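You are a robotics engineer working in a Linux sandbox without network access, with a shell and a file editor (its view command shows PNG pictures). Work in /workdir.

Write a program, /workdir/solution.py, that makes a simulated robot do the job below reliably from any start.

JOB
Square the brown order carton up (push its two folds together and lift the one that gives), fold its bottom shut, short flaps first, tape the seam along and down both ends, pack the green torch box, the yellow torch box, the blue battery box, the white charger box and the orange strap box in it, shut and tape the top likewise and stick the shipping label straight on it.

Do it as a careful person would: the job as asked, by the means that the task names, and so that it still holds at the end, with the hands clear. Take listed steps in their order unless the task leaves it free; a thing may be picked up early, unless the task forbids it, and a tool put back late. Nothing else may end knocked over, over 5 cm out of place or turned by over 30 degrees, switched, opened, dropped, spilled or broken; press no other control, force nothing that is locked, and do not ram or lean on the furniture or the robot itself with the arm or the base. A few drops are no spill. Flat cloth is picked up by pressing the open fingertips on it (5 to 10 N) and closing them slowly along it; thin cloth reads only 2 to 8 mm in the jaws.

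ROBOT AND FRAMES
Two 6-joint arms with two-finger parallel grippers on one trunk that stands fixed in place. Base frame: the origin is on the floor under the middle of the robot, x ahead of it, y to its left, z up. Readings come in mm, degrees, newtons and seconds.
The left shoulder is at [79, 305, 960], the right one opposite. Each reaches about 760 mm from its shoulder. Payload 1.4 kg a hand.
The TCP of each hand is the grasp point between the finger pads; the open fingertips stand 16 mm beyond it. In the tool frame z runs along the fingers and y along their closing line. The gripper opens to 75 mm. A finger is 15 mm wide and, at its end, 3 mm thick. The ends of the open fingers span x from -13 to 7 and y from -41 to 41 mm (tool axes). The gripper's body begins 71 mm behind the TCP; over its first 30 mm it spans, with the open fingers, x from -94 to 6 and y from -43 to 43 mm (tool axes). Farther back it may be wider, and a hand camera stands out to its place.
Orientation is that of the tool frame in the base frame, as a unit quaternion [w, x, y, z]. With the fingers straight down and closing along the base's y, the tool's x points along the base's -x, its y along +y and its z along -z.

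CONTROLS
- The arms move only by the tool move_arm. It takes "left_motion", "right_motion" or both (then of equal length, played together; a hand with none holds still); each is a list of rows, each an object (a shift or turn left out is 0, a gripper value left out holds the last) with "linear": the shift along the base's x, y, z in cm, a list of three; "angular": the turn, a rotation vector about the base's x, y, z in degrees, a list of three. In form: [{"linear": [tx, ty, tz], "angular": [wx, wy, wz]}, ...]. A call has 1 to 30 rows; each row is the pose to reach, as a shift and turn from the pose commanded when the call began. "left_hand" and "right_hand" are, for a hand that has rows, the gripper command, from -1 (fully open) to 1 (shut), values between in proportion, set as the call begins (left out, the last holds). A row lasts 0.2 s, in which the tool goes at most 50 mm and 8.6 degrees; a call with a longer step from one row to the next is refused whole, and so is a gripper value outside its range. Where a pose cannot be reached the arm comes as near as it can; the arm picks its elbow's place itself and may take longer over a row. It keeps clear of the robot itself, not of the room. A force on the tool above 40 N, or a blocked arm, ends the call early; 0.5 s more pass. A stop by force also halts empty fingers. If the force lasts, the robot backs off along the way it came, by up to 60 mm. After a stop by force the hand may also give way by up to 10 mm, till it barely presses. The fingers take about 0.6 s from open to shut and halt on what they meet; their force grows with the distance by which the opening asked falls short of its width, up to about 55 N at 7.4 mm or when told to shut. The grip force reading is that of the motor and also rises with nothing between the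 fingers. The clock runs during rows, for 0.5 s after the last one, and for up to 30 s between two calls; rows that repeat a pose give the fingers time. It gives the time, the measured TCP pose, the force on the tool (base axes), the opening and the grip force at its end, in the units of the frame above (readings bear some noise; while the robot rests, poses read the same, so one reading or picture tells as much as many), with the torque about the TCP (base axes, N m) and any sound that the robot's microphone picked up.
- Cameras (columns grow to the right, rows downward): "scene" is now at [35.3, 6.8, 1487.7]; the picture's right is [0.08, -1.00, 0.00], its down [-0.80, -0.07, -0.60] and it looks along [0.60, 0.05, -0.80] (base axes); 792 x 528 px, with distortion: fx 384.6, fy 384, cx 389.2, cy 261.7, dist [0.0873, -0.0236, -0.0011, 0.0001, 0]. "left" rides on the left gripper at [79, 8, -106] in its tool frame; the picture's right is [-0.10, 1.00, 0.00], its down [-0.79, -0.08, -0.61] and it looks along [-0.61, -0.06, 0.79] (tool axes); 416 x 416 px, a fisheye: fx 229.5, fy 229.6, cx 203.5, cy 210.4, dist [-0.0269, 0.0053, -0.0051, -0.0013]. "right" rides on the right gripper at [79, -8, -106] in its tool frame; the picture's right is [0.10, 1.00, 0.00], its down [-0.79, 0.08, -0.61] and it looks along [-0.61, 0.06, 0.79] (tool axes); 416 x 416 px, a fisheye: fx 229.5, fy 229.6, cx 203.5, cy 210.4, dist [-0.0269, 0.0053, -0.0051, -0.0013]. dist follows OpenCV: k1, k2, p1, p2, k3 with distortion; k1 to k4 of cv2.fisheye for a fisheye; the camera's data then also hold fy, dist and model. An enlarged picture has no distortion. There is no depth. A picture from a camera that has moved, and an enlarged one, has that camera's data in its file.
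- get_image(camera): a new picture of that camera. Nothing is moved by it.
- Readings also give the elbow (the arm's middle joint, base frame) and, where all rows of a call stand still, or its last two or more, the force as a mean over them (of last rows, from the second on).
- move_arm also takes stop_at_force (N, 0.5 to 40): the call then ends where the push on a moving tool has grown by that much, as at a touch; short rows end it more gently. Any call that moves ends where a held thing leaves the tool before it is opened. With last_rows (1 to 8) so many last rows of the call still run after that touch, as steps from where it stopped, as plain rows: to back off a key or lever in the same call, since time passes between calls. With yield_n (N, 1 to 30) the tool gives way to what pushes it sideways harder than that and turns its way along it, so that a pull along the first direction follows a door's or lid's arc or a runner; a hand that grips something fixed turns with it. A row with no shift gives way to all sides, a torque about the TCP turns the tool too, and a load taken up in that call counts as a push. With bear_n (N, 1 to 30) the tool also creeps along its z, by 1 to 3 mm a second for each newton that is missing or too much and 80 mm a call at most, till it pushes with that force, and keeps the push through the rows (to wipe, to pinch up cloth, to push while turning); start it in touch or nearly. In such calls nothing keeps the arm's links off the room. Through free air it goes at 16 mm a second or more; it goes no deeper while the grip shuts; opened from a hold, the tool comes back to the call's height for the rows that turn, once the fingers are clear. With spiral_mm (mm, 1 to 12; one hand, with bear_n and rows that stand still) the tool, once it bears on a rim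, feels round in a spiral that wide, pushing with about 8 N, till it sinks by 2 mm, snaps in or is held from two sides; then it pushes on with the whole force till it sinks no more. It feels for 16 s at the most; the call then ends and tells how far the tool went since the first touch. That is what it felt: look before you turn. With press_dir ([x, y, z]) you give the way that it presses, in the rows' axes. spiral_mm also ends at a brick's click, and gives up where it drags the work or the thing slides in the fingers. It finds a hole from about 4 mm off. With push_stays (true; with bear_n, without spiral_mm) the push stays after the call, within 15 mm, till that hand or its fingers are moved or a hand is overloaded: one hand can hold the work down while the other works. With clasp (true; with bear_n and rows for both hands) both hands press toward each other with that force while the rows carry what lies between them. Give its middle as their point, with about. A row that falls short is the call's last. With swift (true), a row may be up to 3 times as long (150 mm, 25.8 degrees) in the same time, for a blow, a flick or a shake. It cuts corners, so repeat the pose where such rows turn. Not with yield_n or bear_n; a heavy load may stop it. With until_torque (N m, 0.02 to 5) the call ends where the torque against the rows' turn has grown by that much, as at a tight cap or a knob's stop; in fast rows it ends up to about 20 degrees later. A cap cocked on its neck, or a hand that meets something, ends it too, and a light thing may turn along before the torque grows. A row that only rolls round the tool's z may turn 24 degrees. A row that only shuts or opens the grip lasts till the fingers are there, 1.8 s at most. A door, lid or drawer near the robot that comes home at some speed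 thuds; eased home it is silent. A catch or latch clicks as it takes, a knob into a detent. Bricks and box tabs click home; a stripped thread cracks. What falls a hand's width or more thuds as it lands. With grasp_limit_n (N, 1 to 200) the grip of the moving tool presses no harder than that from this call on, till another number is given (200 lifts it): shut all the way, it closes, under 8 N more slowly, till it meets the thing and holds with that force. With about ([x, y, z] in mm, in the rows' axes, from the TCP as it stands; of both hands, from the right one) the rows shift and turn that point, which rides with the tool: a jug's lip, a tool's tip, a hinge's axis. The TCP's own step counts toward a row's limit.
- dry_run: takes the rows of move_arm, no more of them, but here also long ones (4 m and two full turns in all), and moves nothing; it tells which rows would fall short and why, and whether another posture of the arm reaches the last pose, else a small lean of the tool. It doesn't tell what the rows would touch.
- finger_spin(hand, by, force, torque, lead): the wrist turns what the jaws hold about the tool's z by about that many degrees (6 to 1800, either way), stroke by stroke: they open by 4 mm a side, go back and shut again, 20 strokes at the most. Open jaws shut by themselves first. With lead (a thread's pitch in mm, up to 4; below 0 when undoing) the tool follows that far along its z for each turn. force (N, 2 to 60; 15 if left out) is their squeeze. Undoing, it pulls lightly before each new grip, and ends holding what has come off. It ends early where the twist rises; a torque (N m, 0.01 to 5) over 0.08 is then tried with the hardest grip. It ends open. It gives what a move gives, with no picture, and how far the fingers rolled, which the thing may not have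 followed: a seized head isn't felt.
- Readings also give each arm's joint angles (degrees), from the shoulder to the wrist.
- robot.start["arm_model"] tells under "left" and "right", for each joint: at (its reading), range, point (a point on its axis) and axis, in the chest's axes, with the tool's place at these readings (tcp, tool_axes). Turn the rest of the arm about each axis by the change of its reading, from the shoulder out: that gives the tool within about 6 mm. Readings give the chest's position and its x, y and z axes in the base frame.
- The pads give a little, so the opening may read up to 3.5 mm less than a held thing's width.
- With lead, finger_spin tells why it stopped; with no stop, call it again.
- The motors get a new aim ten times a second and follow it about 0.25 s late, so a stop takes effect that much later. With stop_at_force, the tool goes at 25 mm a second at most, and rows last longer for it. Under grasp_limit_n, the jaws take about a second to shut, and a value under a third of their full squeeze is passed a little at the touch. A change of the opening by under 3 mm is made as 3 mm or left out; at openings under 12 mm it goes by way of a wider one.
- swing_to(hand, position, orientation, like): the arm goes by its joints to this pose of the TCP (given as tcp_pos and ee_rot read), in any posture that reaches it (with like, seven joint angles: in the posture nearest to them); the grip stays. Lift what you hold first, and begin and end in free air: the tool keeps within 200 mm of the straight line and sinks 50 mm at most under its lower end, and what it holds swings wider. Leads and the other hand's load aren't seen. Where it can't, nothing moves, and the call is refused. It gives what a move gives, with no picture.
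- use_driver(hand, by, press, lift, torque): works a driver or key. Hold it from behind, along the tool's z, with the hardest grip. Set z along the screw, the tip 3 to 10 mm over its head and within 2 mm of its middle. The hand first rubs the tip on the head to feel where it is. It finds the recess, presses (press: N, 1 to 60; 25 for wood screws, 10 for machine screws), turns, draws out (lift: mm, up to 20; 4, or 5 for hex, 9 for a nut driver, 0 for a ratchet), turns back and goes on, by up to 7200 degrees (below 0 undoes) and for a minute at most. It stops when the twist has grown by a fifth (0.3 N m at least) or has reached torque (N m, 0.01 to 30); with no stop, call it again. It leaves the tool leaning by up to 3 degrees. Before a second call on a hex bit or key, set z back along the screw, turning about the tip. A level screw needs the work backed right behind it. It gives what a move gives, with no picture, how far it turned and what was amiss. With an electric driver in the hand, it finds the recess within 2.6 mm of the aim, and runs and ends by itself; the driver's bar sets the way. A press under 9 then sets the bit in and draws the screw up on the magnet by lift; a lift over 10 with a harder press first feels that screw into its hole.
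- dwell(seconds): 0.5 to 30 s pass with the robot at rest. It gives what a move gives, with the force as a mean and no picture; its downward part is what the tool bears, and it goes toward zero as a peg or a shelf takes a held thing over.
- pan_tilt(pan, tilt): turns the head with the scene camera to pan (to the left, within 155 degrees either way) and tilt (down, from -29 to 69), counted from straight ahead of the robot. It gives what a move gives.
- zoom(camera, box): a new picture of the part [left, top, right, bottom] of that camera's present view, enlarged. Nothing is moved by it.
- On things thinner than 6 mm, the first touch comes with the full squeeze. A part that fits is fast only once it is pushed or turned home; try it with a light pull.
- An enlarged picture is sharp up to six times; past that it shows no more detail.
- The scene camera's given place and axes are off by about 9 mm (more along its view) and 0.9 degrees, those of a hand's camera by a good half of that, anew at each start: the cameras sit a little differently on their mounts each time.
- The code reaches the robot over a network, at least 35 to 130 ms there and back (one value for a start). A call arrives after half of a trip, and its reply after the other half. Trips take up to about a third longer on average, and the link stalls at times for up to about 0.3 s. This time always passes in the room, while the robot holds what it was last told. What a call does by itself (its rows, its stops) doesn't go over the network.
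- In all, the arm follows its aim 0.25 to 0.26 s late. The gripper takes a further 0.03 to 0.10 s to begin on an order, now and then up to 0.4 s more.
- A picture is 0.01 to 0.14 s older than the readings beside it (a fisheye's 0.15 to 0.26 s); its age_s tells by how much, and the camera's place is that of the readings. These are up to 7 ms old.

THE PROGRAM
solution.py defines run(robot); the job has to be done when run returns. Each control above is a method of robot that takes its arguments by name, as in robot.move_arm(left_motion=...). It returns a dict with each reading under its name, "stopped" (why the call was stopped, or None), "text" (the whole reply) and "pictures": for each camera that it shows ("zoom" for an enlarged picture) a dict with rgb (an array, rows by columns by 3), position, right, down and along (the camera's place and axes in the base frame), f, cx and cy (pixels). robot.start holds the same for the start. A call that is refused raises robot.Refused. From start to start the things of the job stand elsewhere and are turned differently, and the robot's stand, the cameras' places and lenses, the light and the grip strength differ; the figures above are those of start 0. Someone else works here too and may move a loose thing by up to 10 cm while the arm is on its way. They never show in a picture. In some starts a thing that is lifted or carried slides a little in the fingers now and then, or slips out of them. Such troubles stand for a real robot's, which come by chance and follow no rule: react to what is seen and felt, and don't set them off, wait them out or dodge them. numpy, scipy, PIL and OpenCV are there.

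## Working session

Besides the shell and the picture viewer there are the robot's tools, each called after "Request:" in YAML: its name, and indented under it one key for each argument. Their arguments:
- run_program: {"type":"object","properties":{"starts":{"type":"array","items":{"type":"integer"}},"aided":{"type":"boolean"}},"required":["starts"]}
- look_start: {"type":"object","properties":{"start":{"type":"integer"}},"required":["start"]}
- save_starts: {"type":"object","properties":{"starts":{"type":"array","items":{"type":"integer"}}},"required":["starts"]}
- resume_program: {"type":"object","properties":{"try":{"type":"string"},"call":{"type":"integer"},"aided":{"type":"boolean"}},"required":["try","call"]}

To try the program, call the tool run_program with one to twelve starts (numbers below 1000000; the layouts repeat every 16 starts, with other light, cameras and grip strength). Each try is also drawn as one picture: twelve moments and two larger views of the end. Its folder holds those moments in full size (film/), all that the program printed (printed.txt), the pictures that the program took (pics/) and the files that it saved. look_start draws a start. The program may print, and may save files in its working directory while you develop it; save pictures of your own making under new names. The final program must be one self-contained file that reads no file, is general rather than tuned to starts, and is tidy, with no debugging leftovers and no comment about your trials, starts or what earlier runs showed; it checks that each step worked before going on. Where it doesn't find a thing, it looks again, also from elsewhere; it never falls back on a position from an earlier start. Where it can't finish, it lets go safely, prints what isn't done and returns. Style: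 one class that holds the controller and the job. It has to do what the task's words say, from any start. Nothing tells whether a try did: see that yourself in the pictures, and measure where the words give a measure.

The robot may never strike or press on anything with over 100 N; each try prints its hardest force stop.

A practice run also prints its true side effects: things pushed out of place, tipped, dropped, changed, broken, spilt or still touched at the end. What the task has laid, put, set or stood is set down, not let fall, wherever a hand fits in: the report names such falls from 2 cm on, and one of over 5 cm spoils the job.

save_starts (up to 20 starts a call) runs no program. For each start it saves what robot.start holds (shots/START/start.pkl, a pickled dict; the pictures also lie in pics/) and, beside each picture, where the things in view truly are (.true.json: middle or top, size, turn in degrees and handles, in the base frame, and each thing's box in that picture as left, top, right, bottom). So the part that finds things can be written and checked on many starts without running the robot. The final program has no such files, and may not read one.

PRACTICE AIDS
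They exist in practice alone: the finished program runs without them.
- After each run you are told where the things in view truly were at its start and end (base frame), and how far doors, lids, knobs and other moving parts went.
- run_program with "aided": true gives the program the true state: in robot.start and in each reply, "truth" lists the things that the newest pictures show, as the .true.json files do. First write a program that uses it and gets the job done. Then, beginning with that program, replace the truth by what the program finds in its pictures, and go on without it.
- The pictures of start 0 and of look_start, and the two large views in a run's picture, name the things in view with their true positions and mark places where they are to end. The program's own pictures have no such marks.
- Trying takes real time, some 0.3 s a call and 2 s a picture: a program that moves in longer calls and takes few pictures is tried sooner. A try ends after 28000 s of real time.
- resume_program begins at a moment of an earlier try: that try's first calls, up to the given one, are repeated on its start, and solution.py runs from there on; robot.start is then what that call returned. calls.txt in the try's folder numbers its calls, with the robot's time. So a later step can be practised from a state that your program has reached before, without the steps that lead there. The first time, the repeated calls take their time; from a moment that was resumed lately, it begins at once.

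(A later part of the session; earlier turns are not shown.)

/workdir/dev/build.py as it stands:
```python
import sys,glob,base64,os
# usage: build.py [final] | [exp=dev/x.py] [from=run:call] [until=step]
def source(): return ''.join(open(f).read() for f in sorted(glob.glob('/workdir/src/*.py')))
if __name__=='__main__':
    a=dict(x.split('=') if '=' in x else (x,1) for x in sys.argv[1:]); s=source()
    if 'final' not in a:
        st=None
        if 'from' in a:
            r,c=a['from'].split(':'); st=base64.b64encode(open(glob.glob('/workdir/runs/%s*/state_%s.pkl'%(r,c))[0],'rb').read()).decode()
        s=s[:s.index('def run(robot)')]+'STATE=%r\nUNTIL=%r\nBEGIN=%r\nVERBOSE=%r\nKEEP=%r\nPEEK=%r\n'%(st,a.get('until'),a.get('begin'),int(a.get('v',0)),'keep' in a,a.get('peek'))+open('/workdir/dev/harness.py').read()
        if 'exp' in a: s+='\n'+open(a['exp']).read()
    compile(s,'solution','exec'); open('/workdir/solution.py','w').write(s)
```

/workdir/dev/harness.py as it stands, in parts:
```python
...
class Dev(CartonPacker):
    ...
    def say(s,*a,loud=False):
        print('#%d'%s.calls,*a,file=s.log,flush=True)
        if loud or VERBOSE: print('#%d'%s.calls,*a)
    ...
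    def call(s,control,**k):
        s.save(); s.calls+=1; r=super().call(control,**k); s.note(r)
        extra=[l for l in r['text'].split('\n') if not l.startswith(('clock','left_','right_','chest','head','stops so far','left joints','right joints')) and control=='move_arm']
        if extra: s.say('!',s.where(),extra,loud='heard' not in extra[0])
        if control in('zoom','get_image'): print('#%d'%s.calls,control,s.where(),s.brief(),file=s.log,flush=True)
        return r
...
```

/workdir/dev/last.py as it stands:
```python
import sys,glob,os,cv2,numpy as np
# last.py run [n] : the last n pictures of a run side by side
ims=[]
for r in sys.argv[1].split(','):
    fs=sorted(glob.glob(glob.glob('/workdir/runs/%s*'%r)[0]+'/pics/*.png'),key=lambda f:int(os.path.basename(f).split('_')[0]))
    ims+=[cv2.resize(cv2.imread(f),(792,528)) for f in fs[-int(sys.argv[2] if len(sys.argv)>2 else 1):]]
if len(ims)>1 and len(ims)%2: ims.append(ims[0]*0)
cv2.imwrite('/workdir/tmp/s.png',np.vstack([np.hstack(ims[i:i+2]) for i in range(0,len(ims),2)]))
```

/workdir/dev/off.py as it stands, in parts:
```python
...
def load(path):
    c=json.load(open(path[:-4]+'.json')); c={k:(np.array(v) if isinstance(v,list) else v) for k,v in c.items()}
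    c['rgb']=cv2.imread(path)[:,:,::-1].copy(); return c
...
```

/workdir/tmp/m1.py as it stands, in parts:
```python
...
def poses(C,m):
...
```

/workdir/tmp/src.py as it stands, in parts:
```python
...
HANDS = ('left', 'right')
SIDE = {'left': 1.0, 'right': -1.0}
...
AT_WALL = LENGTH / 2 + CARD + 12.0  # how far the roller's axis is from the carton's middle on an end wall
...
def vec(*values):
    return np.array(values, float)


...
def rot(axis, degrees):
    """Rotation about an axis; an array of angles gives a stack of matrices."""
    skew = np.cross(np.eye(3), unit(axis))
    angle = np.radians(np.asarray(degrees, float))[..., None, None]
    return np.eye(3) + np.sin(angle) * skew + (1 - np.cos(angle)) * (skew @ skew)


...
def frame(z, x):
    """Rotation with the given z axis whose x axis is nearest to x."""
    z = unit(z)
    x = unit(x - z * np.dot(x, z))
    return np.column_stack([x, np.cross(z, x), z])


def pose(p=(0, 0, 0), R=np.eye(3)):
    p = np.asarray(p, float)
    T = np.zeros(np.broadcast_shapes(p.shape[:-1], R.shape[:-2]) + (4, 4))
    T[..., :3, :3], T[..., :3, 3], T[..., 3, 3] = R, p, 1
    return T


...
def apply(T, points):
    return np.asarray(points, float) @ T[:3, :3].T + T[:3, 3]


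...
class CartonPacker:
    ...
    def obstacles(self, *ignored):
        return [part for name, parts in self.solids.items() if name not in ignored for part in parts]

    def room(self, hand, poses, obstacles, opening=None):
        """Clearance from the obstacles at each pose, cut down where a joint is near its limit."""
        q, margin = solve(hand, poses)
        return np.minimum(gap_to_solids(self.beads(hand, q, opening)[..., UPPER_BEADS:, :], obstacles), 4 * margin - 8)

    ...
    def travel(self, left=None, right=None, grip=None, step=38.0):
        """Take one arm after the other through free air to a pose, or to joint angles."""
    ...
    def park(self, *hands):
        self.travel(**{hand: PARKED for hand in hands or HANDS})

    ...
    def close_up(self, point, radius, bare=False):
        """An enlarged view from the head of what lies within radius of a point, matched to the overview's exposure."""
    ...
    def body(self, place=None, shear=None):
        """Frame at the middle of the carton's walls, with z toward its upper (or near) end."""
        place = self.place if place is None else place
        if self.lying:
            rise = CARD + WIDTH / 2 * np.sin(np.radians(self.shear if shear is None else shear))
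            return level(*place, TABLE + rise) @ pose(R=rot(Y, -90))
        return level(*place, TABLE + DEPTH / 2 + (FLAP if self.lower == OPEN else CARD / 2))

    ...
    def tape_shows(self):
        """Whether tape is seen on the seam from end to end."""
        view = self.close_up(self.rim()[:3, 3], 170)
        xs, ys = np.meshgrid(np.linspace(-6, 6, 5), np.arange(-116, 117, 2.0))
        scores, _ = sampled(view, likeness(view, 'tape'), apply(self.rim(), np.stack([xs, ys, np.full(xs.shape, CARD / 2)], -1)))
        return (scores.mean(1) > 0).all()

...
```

View /workdir/tmp/s.png

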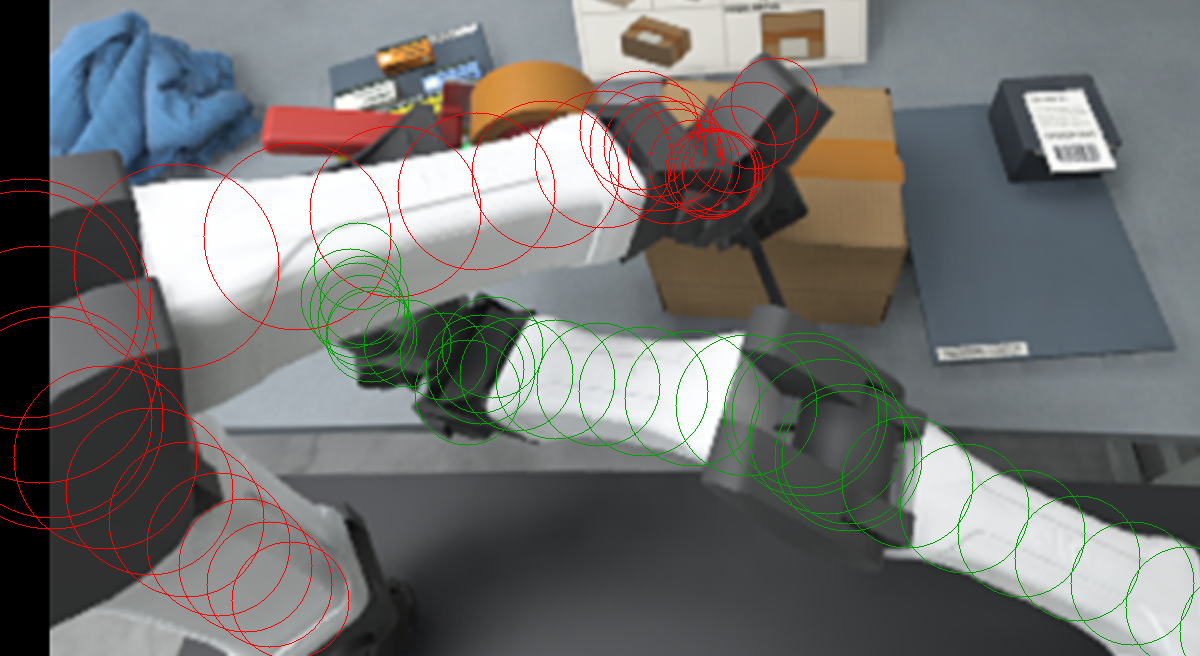

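```bash
cd /workdir; cat >> dev/harness.py <<'E'
def ends(c):
    """practice only: both hand cameras look at the end walls"""
    W=c.body(); goals={}
    for h,sd in SIDE.items():
        best=None
        for az,el,dist in itertools.product((20,35,50),(25,40),(230,270)):
            d=rot(Z,c.place[2]+sd*az)@vec(0,sd*np.cos(np.radians(el)),np.sin(np.radians(el))); wall=W[:3,3]+sd*125*rot(Z,c.place[2])@Y; eye=wall+dist*d
            for roll in range(0,360,30):
                R=frame(-d,rot(d,roll)@Z)@frame(vec(-0.45,0,0.89),X).T; T=pose(eye-R@vec(79,0,-106),R); r=min(c.room(h,T[None],c.obstacles(),0)[0],30)-0.2*az
                if best is None or r>best[0]: best=(r,T)
        goals[h]=best[1]
    for h in HANDS:
        c.travel(**{h:goals[h]},grip={h:75}); c.call('get_image',camera=h); c.park(h)
E
cat > dev/e63.py <<'E'
def main(c):
    c.say(c.tape_shows(),loud=True); ends(c)
E
python3 dev/build.py exp=dev/e63.py from=108_start1:158 keep
```

```text
(no output)
```

Request:
resume_program:
  try: "108_start1"
  call: 158

```text
start 1: the program ran to its end; ended at 338 s after 7 calls; force stops 0; side effects: none; picture: runs/109_start1/film.png
truly, at the start (base frame, mm): brown order carton middle [391.0, 179.0, 742.0], turned -83.0 degrees; green torch box middle [487.0, 437.0, 776.0], turned 117.0 degrees; brown order carton inside top [349.0, 174.0, 833.0], turned -83.0 degrees; yellow torch box middle [567.0, 478.0, 776.0], turned 117.0 degrees; blue battery box middle [662.0, 467.0, 759.0], turned 117.0 degrees; white charger box middle [616.0, 560.0, 765.0], turned 117.0 degrees; orange strap box middle [702.0, 545.0, 760.0], turned 117.0 degrees; shipping label middle [542.0, -360.0, 823.0], turned -85.0 degrees; brown order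 carton back bottom flap middle [321.0, -11.0, 752.0], turned to 0.0 degrees (shut 90.0, open 0.0); brown order carton front bottom flap middle [298.0, 167.0, 742.0], turned to 0.0 degrees (shut 90.0, open 0.0); brown order carton back wall middle [414.0, 1.0, 752.0], turned to 178.0 degrees (shut 90.0, open 0.0); brown order carton left bottom flap middle [297.0, 202.0, 749.0], turned to 0.0 degrees (shut 90.0, open 0.0); brown order carton left wall middle [386.0, 214.0, 749.0], turned to 2.0 degrees (shut 90.0, open 0.0); brown order carton back top flap middle [507.0, 13.0, 752.0], turned to 0.0 degrees (shut 90.0, open 0.0); brown order carton left top flap middle [476.0, 226.0, 749.0], turned to 0.0 degrees (shut 90.0, open 0.0); brown order carton front top flap middle [484.0, 191.0, 742.0], turned to 0.0 degrees (shut 90.0, open 0.0)
truly, at the end (base frame, mm): brown order carton middle [336.0, 0.0, 879.0], turned -95.0 degrees; green torch box middle [487.0, 437.0, 776.0], turned 117.0 degrees; brown order carton inside top [427.0, -9.0, 921.0], turned -95.0 degrees; yellow torch box middle [567.0, 478.0, 776.0], turned 117.0 degrees; blue battery box middle [662.0, 467.0, 759.0], turned 117.0 degrees; white charger box middle [616.0, 560.0, 765.0], turned 117.0 degrees; orange strap box middle [702.0, 545.0, 760.0], turned 117.0 degrees; shipping label middle [542.0, -360.0, 823.0], turned -85.0 degrees; red tape gun middle [389.0, -363.0, 777.0], turned -96.0 degrees
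truly, parts that move: brown order carton back bottom flap turns from 90 (shut) to 0 (open) degrees: 0 at the start, 0 to 90.3 on the way, 89.9 at the end; brown order carton front bottom flap turns from 90 (shut) to 0 (open) degrees: 0 at the start, 0 to 90.3 on the way, 90.2 at the end; brown order carton back wall turns from 90 (shut) to 0 (open) degrees: 178 at the start, 88 to 178 on the way, 88 at the end; brown order carton left bottom flap turns from 90 (shut) to 0 (open) degrees: 0 at the start, 0 to 90 on the way, 89.9 at the end; brown order carton left wall turns from 90 (shut) to 0 (open) degrees: 2 at the start, 2 to 92 on the way, 92 at the end; brown order carton back top flap turns from 90 (shut) to 0 (open) degrees: 0 at the start, 0 to 0 on the way, 0 at the end; brown order carton left top flap turns from 90 (shut) to 0 (open) degrees: 0 at the start, 0 to 0 on the way, 0 at the end; brown order carton front top flap turns from 90 (shut) to 0 (open) degrees: 0 at the start, 0 to 2.9 on the way, 1.7 at the end
#159 True
#165 END step 6 t=338 cpu=1
```

```bash
cd /workdir; sed -i 's/cv2.resize(cv2.imread(f),(792,528))/(lambda a:cv2.resize(a,(792,528)) if a.shape[1]>500 else np.pad(cv2.resize(a,(528,528)),((0,0),(0,264),(0,0))))(cv2.imread(f))/' dev/last.py; python3 dev/last.py 109 2
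```

```text
(no output)
```

View /workdir/tmp/s.png

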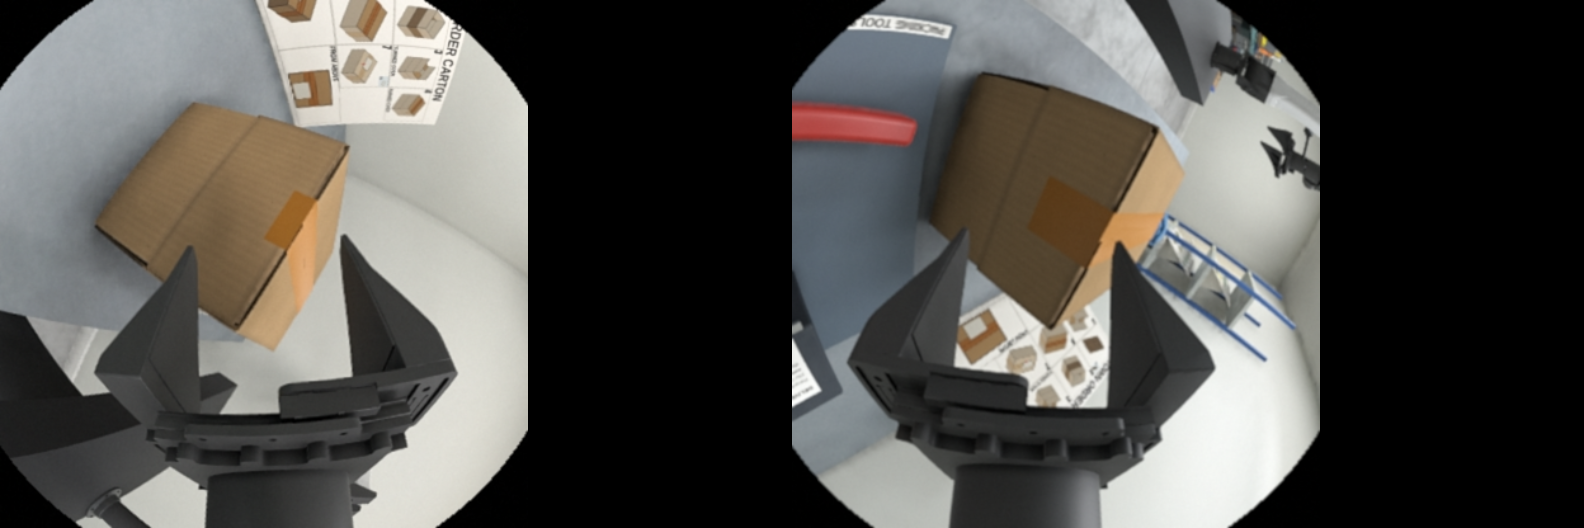

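```bash
cd /workdir; cat > dev/e64.py <<'E'
def main(c):
    def heard(): return [x for x in c.sounds if x]
    up=(-10,0,0)
    for att in ((-10,8,0),(-10,13,0),(-10,17,0),(-10,22,0),(-10,-12,0),(-10,-18,0)):
        c.roll((-AT_WALL-40,-65,att),step=25); c.roll((-AT_WALL,-65,att),(-AT_WALL,-65,att,(5,0))); a=heard()
        p,_=c.roll((-AT_WALL,-10,att,(4.5,0))); b=heard(); c.roll((-AT_WALL,-10,att),(-AT_WALL-100,-10,att),step=25); c.say('wall',att,p,a,b,heard(),loud=True)
    c.roll((-AT_WALL-60,60,up),step=25)
    for att in ((-20,0,0),(-30,0,0),(-38,0,0),(-45,0,0),(-10,0,10),(-10,0,15),(-10,0,-14)):
        c.roll((-80,50,att),step=25); c.roll((-80,12,att),(-80,12,att,(0,-5))); a=heard()
        p,_=c.roll((-10,12,att,(1,-5))); b=heard(); c.roll((-10,12,att),(-10,50,att),(-100,110,att),step=25); c.say('top',att,p,a,b,heard(),loud=True)
E
python3 dev/build.py exp=dev/e64.py from=108_start1:128 keep; python3 - <<'E'
import pickle
for n in (127,128,129): d=pickle.load(open('/workdir/runs/108_start1/state_%d.pkl'%n,'rb')); print(n,d['roller_error'])
E
```

```text
127 [0. 0. 0.]
128 [ 6.26614424 -1.83147674 -7.58851574]
129 [ 6.26614424 -4.66012472 -7.58851574]
```

Request:
resume_program:
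  try: "108_start1"
  call: 128

```text
start 1: the program ran to its end; ended at 269 s after 18 calls; force stops 0; side effects: od gun is still touched; od carton back bottom is still touched; od carton front bottom is still touched; picture: runs/110_start1/film.png
truly, at the start (base frame, mm): brown order carton middle [391.0, 179.0, 742.0], turned -83.0 degrees; green torch box middle [487.0, 437.0, 776.0], turned 117.0 degrees; brown order carton inside top [349.0, 174.0, 833.0], turned -83.0 degrees; yellow torch box middle [567.0, 478.0, 776.0], turned 117.0 degrees; blue battery box middle [662.0, 467.0, 759.0], turned 117.0 degrees; white charger box middle [616.0, 560.0, 765.0], turned 117.0 degrees; orange strap box middle [702.0, 545.0, 760.0], turned 117.0 degrees; shipping label middle [542.0, -360.0, 823.0], turned -85.0 degrees; brown order carton back bottom flap middle [321.0, -11.0, 752.0], turned to 0.0 degrees (shut 90.0, open 0.0); brown order carton front bottom flap middle [298.0, 167.0, 742.0], turned to 0.0 degrees (shut 90.0, open 0.0); brown order carton back wall middle [414.0, 1.0, 752.0], turned to 178.0 degrees (shut 90.0, open 0.0); brown order carton left bottom flap middle [297.0, 202.0, 749.0], turned to 0.0 degrees (shut 90.0, open 0.0); brown order carton left wall middle [386.0, 214.0, 749.0], turned to 2.0 degrees (shut 90.0, open 0.0); brown order carton back top flap middle [507.0, 13.0, 752.0], turned to 0.0 degrees (shut 90.0, open 0.0); brown order carton left top flap middle [476.0, 226.0, 749.0], turned to 0.0 degrees (shut 90.0, open 0.0); brown order carton front top flap middle [484.0, 191.0, 742.0], turned to 0.0 degrees (shut 90.0, open 0.0)
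truly, at the end (base frame, mm): brown order carton middle [333.0, 4.0, 879.0], turned -92.0 degrees; green torch box middle [487.0, 437.0, 776.0], turned 117.0 degrees; brown order carton inside top [425.0, 0.0, 921.0], turned -92.0 degrees; yellow torch box middle [567.0, 478.0, 776.0], turned 117.0 degrees; shipping label middle [542.0, -360.0, 823.0], turned -85.0 degrees; brown order carton left bottom flap middle [430.0, 84.0, 923.0], turned to 90.0 degrees (shut 90.0, open 0.0); red tape gun middle [408.0, -213.0, 998.0], turned 78.0 degrees; brown order carton back bottom flap middle [471.0, 5.0, 927.0], turned to 90.3 degrees (shut 90.0, open 0.0); brown order carton left wall middle [430.0, 130.0, 879.0], turned to 92.0 degrees (shut 90.0, open 0.0); brown order carton front bottom flap middle [379.0, 2.0, 927.0], turned to 90.3 degrees (shut 90.0, open 0.0); brown order carton back wall middle [517.0, 3.0, 879.0], turned to 88.0 degrees (shut 90.0, open 0.0); brown order carton right bottom flap middle [420.0, -78.0, 923.0], turned to 90.0 degrees (shut 90.0, open 0.0); brown order carton left top flap middle [430.0, 130.0, 789.0], turned to 0.0 degrees (shut 90.0, open 0.0); brown order carton right wall middle [421.0, -123.0, 879.0], turned to 92.0 degrees (shut 90.0, open 0.0); brown order carton front top flap middle [335.0, 3.0, 785.0], turned to 2.6 degrees (shut 90.0, open 0.0); brown order carton right top flap middle [420.0, -124.0, 789.0], turned to -0.0 degrees (shut 90.0, open 0.0)
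truly, parts that move: brown order carton back bottom flap turns from 90 (shut) to 0 (open) degrees: 0 at the start, 0 to 90.3 on the way, 90.3 at the end; brown order carton front bottom flap turns from 90 (shut) to 0 (open) degrees: 0 at the start, 0 to 90.3 on the way, 90.3 at the end; brown order carton back wall turns from 90 (shut) to 0 (open) degrees: 178 at the start, 88 to 178 on the way, 88 at the end; brown order carton left bottom flap turns from 90 (shut) to 0 (open) degrees: 0 at the start, 0 to 90 on the way, 90 at the end; brown order carton left wall turns from 90 (shut) to 0 (open) degrees: 2 at the start, 2 to 92 on the way, 92 at the end; brown order carton back top flap turns from 90 (shut) to 0 (open) degrees: 0 at the start, 0 to 0 on the way, 0 at the end; brown order carton left top flap turns from 90 (shut) to 0 (open) degrees: 0 at the start, 0 to 0 on the way, 0 at the end; brown order carton front top flap turns from 90 (shut) to 0 (open) degrees: 0 at the start, 0 to 2.6 on the way, 2.6 at the end
#132 wall (-10, 8, 0) [   0.3 -136.1   -9. ] [] ['rip'] ['snap']
#136 wall (-10, 13, 0) [  -0.  -137.8   -9.9] [] ['rip'] ['snap']
#140 wall (-10, 17, 0) [   1.9 -139.2  -10.5] [] ['rip'] ['snap']
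#144 wall (-10, 22, 0) [   1.3 -140.5  -10.7] [] ['rip'] ['snap']
#146 ! roll:1406<_roll:1949 ['right hand out of reach, approached as far as the arm can: row 8 (row 8: joint 4 at its end (1 is at the shoulder); short by 7.0 mm and 3.0 degrees)']
#146 FAILED RuntimeError('right hand out of reach, approached as far as the arm can') play:650<play:1882<go:684<roll:1406<_roll:1949<main:1973
#146 END step 6 t=269 cpu=1
```

```bash
cd /workdir; grep -E "^#(12[89]|13[01]|14[1-9]) " runs/108_start1/log.txt | grep -E " [rl] p |zoom" | cut -c1-220 | sed -E 's/  +/ /g'; echo; grep -E "^#(14[2-9]|150|41[89]|42[0-5]) " runs/102_start1/log.txt | grep -E " r p |heard|peek" | cut -c1-200 | sed -E 's/  +/ /g'
```

```text
#128 zoom close_up:820<sight_gun:1423 (([334.0, 3.0, 879.0], -92.0, 90), 'kbf 90.3 kw 88 fbf 90.3 ftf 2.3 lbf 90 ltf 0 lw 92 rbf 90')
#129 roll:1406<_roll:1949 r p [ 424.9 -205. 1071. ] lag [-8.8 23.7 56.1] F [-0.9 -6.6 -3.7] w 21.8 q [ 27 -14 159 -73 120 3]
#130 roll:1406<_roll:1949 r p [ 425.3 -203.2 1115.3] lag [-9. 14.9 52.6] F [ 1.2 -3.6 -4.8] w 21.8 q [ 28 -22 152 -57 121 2]
#131 roll:1406<_roll:1949 r p [ 424.3 -189.7 1135.7] lag [-4.7 0. 37.2] F [-0.2 -1.3 -4.1] w 21.8 q [ 30 -23 148 -52 122 3]
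#141 roll:1406<_roll:1949 r p [ 381.2 266. 1072.6] lag [-2.4 2.6 -6.8] F [-0.7 -1.4 2.2] w 21.8 q [ 74 55 66 -48 135 -76]
#142 zoom close_up:820<locate:873 (([333.0, 3.0, 879.0], -92.0, 90), 'kbf 90.1 kw 88 fbf 90.3 ftf 2.9 lbf 90 ltf 0 lw 92 rbf 90')
#143 travel:784<tape_seam:1536 l p [362.4 4.9 971.6] lag [-1.8 0.2 -2.1] F [ 1.2 -0.6 0.5] w 0.0 q [ 48 9 101 38 111 61]
#144 tape_seam:1537<main:1957 l p [356.2 10.7 933.4] lag [-19.9 16.9 -29.7] F [-1. 1.2 6.5] w 0.0 q [ 48 11 107 33 111 62]
#145 roll:1406<_roll:1949 r p [ 377.2 298.5 1050.4] lag [ 0.3 -4.6 28.9] F [-0.8 -1.5 -4.2] w 21.8 q [ 75 67 49 -42 138 -77]
#146 roll:1406<_roll:1949 r p [ 378.5 295.2 1045.6] lag [ 10.8 -17.6 23.2] F [-0.7 2.7 -3.4] w 21.8 q [ 75 67 49 -43 138 -78]
#147 roll:1406<_roll:1949 r p [ 380.7 293.2 1001.2] lag [ 12.2 -18.3 14.2] F [-0.5 2.8 -3.3] w 21.8 q [ 75 72 50 -49 139 -79]
#148 roll:1406<_roll:1949 r p [ 378.4 311.1 1018. ] lag [-2.3 1.1 21.6] F [-1.5 -4.7 -2.3] w 21.8 q [ 75 76 38 -42 138 -78]
#149 tape_seam:1539<main:1957 l p [366.2 9.4 961.6] lag [-5.7 -4.9 7.9] F [ 2.5 -1.3 -2.4] w 5.9 q [ 48 11 102 38 113 62]

#144 ! roll:1406<tape_left_end:1432 ['heard: rip']
#144 roll:1406<tape_left_end:1432 r p [ 391.6 298. 1036.6] lag [-2.9 -2.4 31.7] F [ 0.3 0.2 -4.2] w 21.8 q [ 73 67 50 -44 134 -75]
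#145 zoom close_up:804<peek:1813 (([333.0, 3.0, 879.0], -92.0, 90), 'kbf 90.2 kw 88 fbf 90.2 ftf 2.9 lbf 90 rbf 90 rw 92')
#145 peek roll:1406<tape_left_end:1432 (([333.0, 3.0, 879.0], -92.0, 90), 'kbf 90.2 kw 88 fbf 90.2 ftf 2.9 lbf 90 rbf 90 rw 92') gun err [-3.5 -3.4 18.4] roller [ 1.9 150.9 -14.3] -72.0 94 4 
#146 ! roll:1406<tape_left_end:1438 ['heard: rip']
#146 roll:1406<tape_left_end:1438 r p [ 393.7 289.6 1027.8] lag [ 13.5 -23.8 24.8] F [-0.2 6.3 -3.5] w 21.8 q [ 73 66 54 -46 135 -75]
#147 zoom close_up:804<peek:1813 (([333.0, 0.0, 879.0], -94.0, 90), 'kbf 90.2 kw 88 fbf 90.2 ftf 2.5 lbf 89.9 rbf 89.9 rw 92')
#147 peek roll:1406<tape_left_end:1438 (([333.0, 0.0, 879.0], -94.0, 90), 'kbf 90.2 kw 88 fbf 90.2 ftf 2.5 lbf 89.9 rbf 89.9 rw 92') gun err [-2.4 -6.2 17.9] roller [ 0.7 138.6 -19.5] -72.0 94 5 
#148 ! roll:1406<tape_left_end:1439 ['heard: rip']
#148 roll:1406<tape_left_end:1439 r p [392.9 288.5 997.4] lag [ 14.8 -21.2 12.7] F [-0.5 2.8 -2.9] w 21.8 q [ 73 69 56 -52 135 -75]
#149 zoom close_up:804<peek:1813 (([333.0, 0.0, 879.0], -94.0, 90), 'kbf 90.2 kw 88 fbf 90.2 ftf 2.5 lbf 89.9 rbf 89.9 rw 92')
#149 peek roll:1406<tape_left_end:1439 (([333.0, 0.0, 879.0], -94.0, 90), 'kbf 90.2 kw 88 fbf 90.2 ftf 2.5 lbf 89.9 rbf 89.9 rw 92') gun err [-2.2 -5.1 17.7] roller [ 0.7 139.3 -51.8] -72.0 94 6 
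#150 roll:1406<tape_left_end:1440 r p [ 392.3 303.6 1001.7] lag [-3.2 0.7 34. ] F [-0.2 -2.7 -3.9] w 21.8 q [ 74 73 47 -47 135 -75]
#418 ! tape_seam:1460<main:1860 ['heard: rip']
#419 ! roll:1406<tape_left_end:1432 ['heard: rip']
#419 roll:1406<tape_left_end:1432 r p [403.1 292.6 951.2] lag [-0.1 0.3 29.5] F [-0.3 0.1 -3.8] w 21.8 q [ 73 78 45 -46 139 -71]
#420 zoom close_up:804<peek:1813 (([540.0, 1.0, 790.0], -90.0, 90), 'kbf 90 ktf 90.2 kw 89.7 ftf 90.2 ltf 89.9 rtf 89.9 rw 90.3')
#420 peek roll:1406<tape_left_end:1432 (([540.0, 1.0, 790.0], -90.0, 90), 'kbf 90 ktf 90.2 kw 89.7 ftf 90.2 ltf 89.9 rtf 89.9 rw 90.3') gun err [-5.8 -1.4 16.6] roller [ 1.1 151.9 -13.4] -69.0 94 7 g
#421 ! roll:1406<tape_left_end:1438 ['heard: rip']
#421 roll:1406<tape_left_end:1438 r p [402.9 285.3 946.7] lag [ 17.6 -26.1 13.7] F [ 1.4 6.8 -4.1] w 21.8 q [ 73 76 51 -49 139 -70]
#422 zoom close_up:804<peek:1813 (([540.0, 1.0, 790.0], -90.0, 90), 'kbf 90 ktf 90.2 kw 89.7 ftf 90.2 ltf 89.9 rtf 89.9 rw 90.3')
#422 peek roll:1406<tape_left_end:1438 (([540.0, 1.0, 790.0], -90.0, 90), 'kbf 90 ktf 90.2 kw 89.7 ftf 90.2 ltf 89.9 rtf 89.9 rw 90.3') gun err [-4. -4.6 15.7] roller [ 0.8 145.7 -19.2] -68.0 95 8 g
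#423 ! roll:1406<tape_left_end:1439 ['heard: rip, snap, rip']
#423 roll:1406<tape_left_end:1439 r p [402.6 286.6 912.5] lag [ 18.2 -26.6 6. ] F [-0.7 3. -2.7] w 21.8 q [ 73 81 47 -52 139 -71]
#424 zoom close_up:804<peek:1813 (([540.0, 1.0, 790.0], -90.0, 90), 'kbf 90 ktf 90.2 kw 89.7 ftf 90.2 ltf 89.9 rtf 89.9 rw 90.3')
#424 peek roll:1406<tape_left_end:1439 (([540.0, 1.0, 790.0], -90.0, 90), 'kbf 90 ktf 90.2 kw 89.7 ftf 90.2 ltf 89.9 rtf 89.9 rw 90.3') gun err [-4.2 -3.3 14.7] roller [ 0.9 146.5 -52.7] -68.0 95 10 
#425 roll:1406<tape_left_end:1440 r p [403.7 300.3 918.9] lag [-0.4 1.1 29.2] F [-0.8 -2.9 -3.2] w 21.8 q [ 73 86 36 -45 139 -71]
```

```bash
cd /workdir; cat > dev/e65.py <<'E'
def main(c):
    c.close_up(apply(c.poses['card']@pose(R=rot(Y,35)),(0,0,150)),190)
    c.close_up(apply(c.poses['card']@pose(R=rot(Y,35)),(0,-90,160)),100)
E
python3 dev/build.py exp=dev/e65.py from=108_start1:158 keep; cat tmp/t6.py | head -40
```

```text
exec(open('dev/layouts.py').read())
_d=CartonPacker.draw_nearer
def dn(c,k,s):
    a=c.poses[k][:3,3].copy(); c.make_way(k,s); c.skip=(k,); m=c.make_way; c.make_way=lambda *a:0; _d(c,k,s); del c.make_way; c.skip=(); c.info.append('draw %s %.0f/%.0f'%(k[0],np.linalg.norm(c.poses[k][:3,3]-a),np.linalg.norm(s)))
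CartonPacker.draw_nearer=dn
_t=CartonPacker.take_box
def tb(c,k,o):
    c.fakew={}; g=c.grip
    def grip(h,op,rest=4,**kw):
        c.skip=(k,'order board'); g(h,op,rest); c.fakew={'left':GOODS[k][1]} if op==0 else {}
    c.grip=grip; l=_t(c,k,o); del c.grip; c.skip=(); c.fakew={}; T=c.aim['left']
    c.info.append('%s %d/%d'%(k[0],l,np.degrees(np.arcsin(abs(T[2,1]))))); return l
CartonPacker.take_box=tb
def one(s):
    t=time.time(); c=Ideal(s); c.lying=False; c.shear=90.; c.lower=SHUT; r,l=c.lane(); c.set_carton((400,np.clip(70,r+150,l-150),0)); c.info=[]
    attempt(c,c.pack); c.worst={k:{a:b for a,b in w.items() if a=='ik' or not k.startswith(('desc','close_on'))} for k,w in c.worst.items()}
    return ' '.join(map(str,(s,c.place[1].round(),','.join(c.info),'%.0fs'%(time.time()-t),c.report(0))))
from multiprocessing import Pool
for o in Pool(2).imap(one,[int(a) for a in sys.argv[1:]] or range(16)): print(o,flush=True)
```

Request:
resume_program:
  try: "108_start1"
  call: 158

```text
start 1: the program ran to its end; ended at 317 s after 2 calls; force stops 0; side effects: none; picture: runs/111_start1/film.png
truly, at the start (base frame, mm): brown order carton middle [391.0, 179.0, 742.0], turned -83.0 degrees; green torch box middle [487.0, 437.0, 776.0], turned 117.0 degrees; brown order carton inside top [349.0, 174.0, 833.0], turned -83.0 degrees; yellow torch box middle [567.0, 478.0, 776.0], turned 117.0 degrees; blue battery box middle [662.0, 467.0, 759.0], turned 117.0 degrees; white charger box middle [616.0, 560.0, 765.0], turned 117.0 degrees; orange strap box middle [702.0, 545.0, 760.0], turned 117.0 degrees; shipping label middle [542.0, -360.0, 823.0], turned -85.0 degrees; brown order carton back bottom flap middle [321.0, -11.0, 752.0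], turned to 0.0 degrees (shut 90.0, open 0.0); brown order carton front bottom flap middle [298.0, 167.0, 742.0], turned to 0.0 degrees (shut 90.0, open 0.0); brown order carton back wall middle [414.0, 1.0, 752.0], turned to 178.0 degrees (shut 90.0, open 0.0); brown order carton left bottom flap middle [297.0, 202.0, 749.0], turned to 0.0 degrees (shut 90.0, open 0.0); brown order carton left wall middle [386.0, 214.0, 749.0], turned to 2.0 degrees (shut 90.0, open 0.0); brown order carton back top flap middle [507.0, 13.0, 752.0], turned to 0.0 degrees (shut 90.0, open 0.0); brown order carton left top flap middle [476.0, 226.0, 749.0], turned to 0.0 degrees (shut 90.0, open 0.0); brown order carton front top flap middle [484.0, 191.0, 742.0], turned to 0.0 degrees (shut 90.0, open 0.0)
truly, at the end (base frame, mm): brown order carton middle [336.0, 0.0, 879.0], turned -95.0 degrees; green torch box middle [487.0, 437.0, 776.0], turned 117.0 degrees; brown order carton inside top [427.0, -9.0, 921.0], turned -95.0 degrees; yellow torch box middle [567.0, 478.0, 776.0], turned 117.0 degrees; blue battery box middle [662.0, 467.0, 759.0], turned 117.0 degrees; white charger box middle [616.0, 560.0, 765.0], turned 117.0 degrees; orange strap box middle [702.0, 545.0, 760.0], turned 117.0 degrees; shipping label middle [542.0, -360.0, 823.0], turned -85.0 degrees; red tape gun middle [389.0, -363.0, 777.0], turned -96.0 degrees
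truly, parts that move: brown order carton back bottom flap turns from 90 (shut) to 0 (open) degrees: 0 at the start, 0 to 0 on the way, 0 at the end; brown order carton front bottom flap turns from 90 (shut) to 0 (open) degrees: 0 at the start, 0 to 0 on the way, 0 at the end; brown order carton back wall turns from 90 (shut) to 0 (open) degrees: 178 at the start, 178 to 178 on the way, 178 at the end; brown order carton left bottom flap turns from 90 (shut) to 0 (open) degrees: 0 at the start, 0 to 0 on the way, 0 at the end; brown order carton left wall turns from 90 (shut) to 0 (open) degrees: 2 at the start, 2 to 2 on the way, 2 at the end; brown order carton back top flap turns from 90 (shut) to 0 (open) degrees: 0 at the start, 0 to 0 on the way, 0 at the end; brown order carton left top flap turns from 90 (shut) to 0 (open) degrees: 0 at the start, 0 to 0 on the way, 0 at the end; brown order carton front top flap turns from 90 (shut) to 0 (open) degrees: 0 at the start, 0 to 0 on the way, 0 at the end
#160 END step 6 t=317 cpu=1
```

```bash
cd /workdir; python3 dev/last.py 111 2
```

```text
(no output)
```

View /workdir/tmp/s.png

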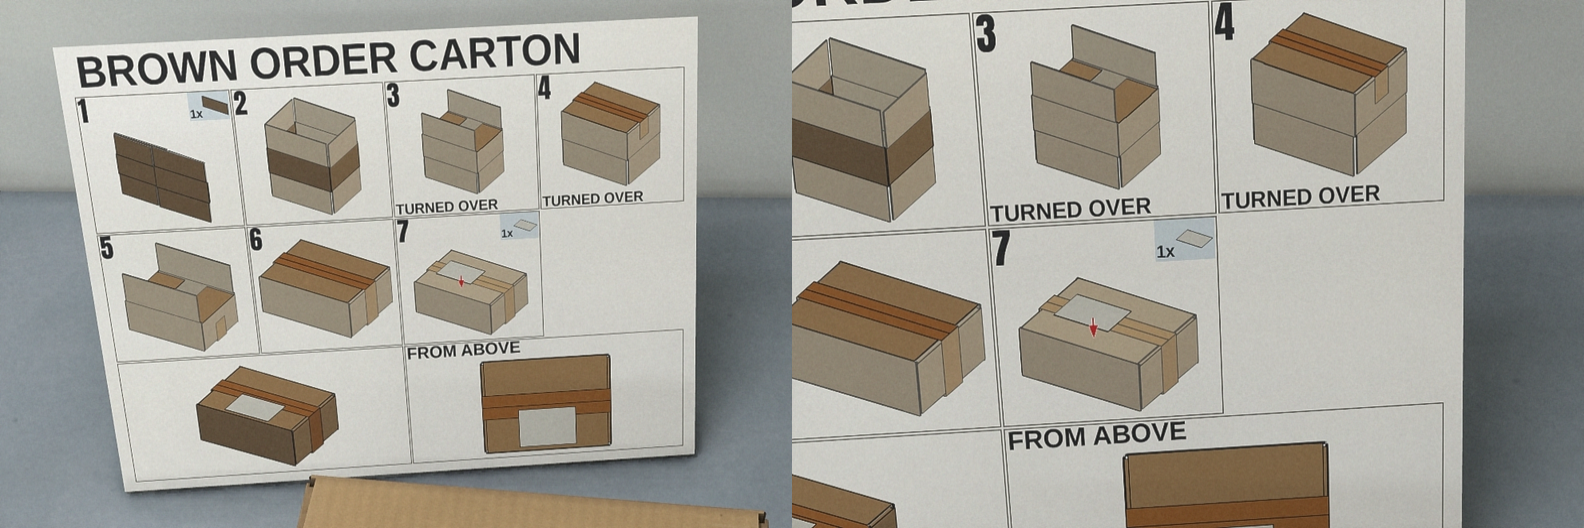

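```bash
cd /workdir; cat dev/layouts.py; cat tmp/t5.py
```

```text
"""true layouts from shots -> a packer with ideal arms and no vision"""
exec(open('/workdir/dev/off.py').read())
def truth_of(s):
    t=[]
    for cam in ('scene','left','right'):
        u=json.load(open('/workdir/shots/%d/pics/000_%s.true.json'%(s,cam))); t+=u if isinstance(u,list) else u['things']
    return {x['name']:x for x in t}
LAY=[(515,127,-10),(390,179,7),(449,233,10),(529,130,0),(508,77,4),(439,130,19),(402,84,13),(435,132,9),(418,232,-5),(398,126,3),(502,228,12),(515,173,-1),(413,76,-11),(493,126,-5),(378,103,1),(336,176,-8)]
CARDS=json.load(open('/workdir/dev/cards.json')) if os.path.exists('/workdir/dev/cards.json') else {}
class Ideal(CartonPacker):
    def __init__(c,s):
        super().__init__(Fake()); c.robot.hook=c.check; c.opening={h:0 for h in HANDS}; T=truth_of(s); c.worst={}; c.skip=()
        l=T['shipping label']; L=c.poses['label']=level(*l['centre'][:2],wrap(l['yaw']+90,180),823); c.set_gun(L@pose((-67,155.5,-46))); c.poses['gun home']=c.poses['gun']
        c.solids['feeder']=[solid(L,(26,0,-38),(114,116,76)),solid(L,(0,0,0),(*LABEL_SIZE,2))]
        for k in GOODS:
            t=[x for n,x in T.items() if n.startswith(k)][0]; c.poses[k]=level(*t['centre'][:2],t['yaw'],t['centre'][2]); c.solids[k]=[solid(c.poses[k],(0,0,0),GOODS[k])]
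        g,y=c.poses['green'][:3,3],c.poses['yellow'][:3,3]; p=g+120*unit(y-g)
        c.poses['order board']=level(*p[:2],heading(c.poses['green'])); c.poses['tools board']=L@pose((-65,70,-83))
        for n,size in (('order board',(210,320,8)),('tools board',(340,270,8))): c.solids[n]=[solid(c.poses[n],(0,0,4),size)]
        c.solids['card']=[sign_solid(level(*CARDS.get(str(s),(LAY[s][0]+250,80,0))))]
        x,y,w=LAY[s]; c.set_carton((*apply(level(x,y,w),(0,-90,0))[:2],w)); c.head=dict(position=vec(35,0,1488))
    def check(c,hands):
        f=sys._getframe(3)
        while f.f_code.co_name in('call','send','play','go','go_both','grip','squeeze','roll'): f=f.f_back
        w=c.worst.setdefault('%s:%d'%(f.f_code.co_name,(f.f_back if f.f_code.co_name=='travel' else f).f_lineno),{})
        def low(k,v):
            if v<w.get(k,1e9): w[k]=v
        B={}
        for h in HANDS:
            q,m=solve(h,c.robot.T[h]); B[h]=c.beads(h,q,c.opening[h])
            if h in hands:
                low('ik',m)
                for n,sol in c.solids.items():
                    if n not in c.skip and (n!='carton' or f.f_code.co_name=='travel'): low(n,gap_to_solids(B[h][UPPER_BEADS:]+(0,0,1000,0),[(shifted(T,1000*Z),s) for T,s in sol]))
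        low('arms',gap_to_beads(B['left'],B['right'])-20)
    def report(c,limit=12):
        out='; '.join('%s: %s'%(n,' '.join('%s=%.0f'%kv for kv in w.items() if kv[1]<(5 if kv[0]=='ik' else limit))) for n,w in c.worst.items() if any(v<(5 if k=='ik' else limit) for k,v in w.items())); c.worst={}; return out
for _n in dir(CartonPacker):
    if _n.startswith('see_'): setattr(Ideal,_n,lambda *a,**k:None)
Ideal.box_has_moved=lambda *a:False
def attempt(c,f,*a,**k):
    try: f(*a,**k)
    except RuntimeError as e:
        import traceback; c.worst['ERR %s %s'%(e,[(x.name,x.lineno) for x in traceback.extract_tb(e.__traceback__)[1:]])]={'ik':-99}
_w=CartonPacker.width
Ideal.width=lambda c,h:max(_w(c,h),getattr(c,'fakew',{}).get(h,0))
def gun_step(c,f,*a,**k):
    c.fakew={'right':23}; attempt(c,f,*a,**k); c.fakew={}
exec(open('dev/layouts.py').read())
_p=CartonPacker.plan_far_end
def pf(c,top):
    t=time.time(); a,T=_p(c,top); c.info=(a,apply(inverse(top),apply(T,(0,0,16)))[:2],T[:3,2].round(2)*100,'%.1fs'%(time.time()-t)); return a,T
CartonPacker.plan_far_end=pf
def one(s):
    out=[]
    for lower in (OPEN,SHUT):
        c=Ideal(s); c.set_gun(c.ready_place()); c.lying=False; c.shear=90.; c.lower=lower; c.set_carton(c.work_place()); c.info=()
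        if lower==SHUT:
            for k in GOODS: del c.solids[k]
        attempt(c,c.fold_flaps); r=c.report(); c.skip=('gun','tools board'); gun_step(c,c.tape_seam)
        out.append(' '.join(map(str,(s,c.place,*c.info,r,'|',c.report(10)))))
    return '\n'.join(out)
from multiprocessing import Pool
for o in Pool(2).imap(one,[int(a) for a in sys.argv[1:]] or range(16)): print(o,flush=True)
```

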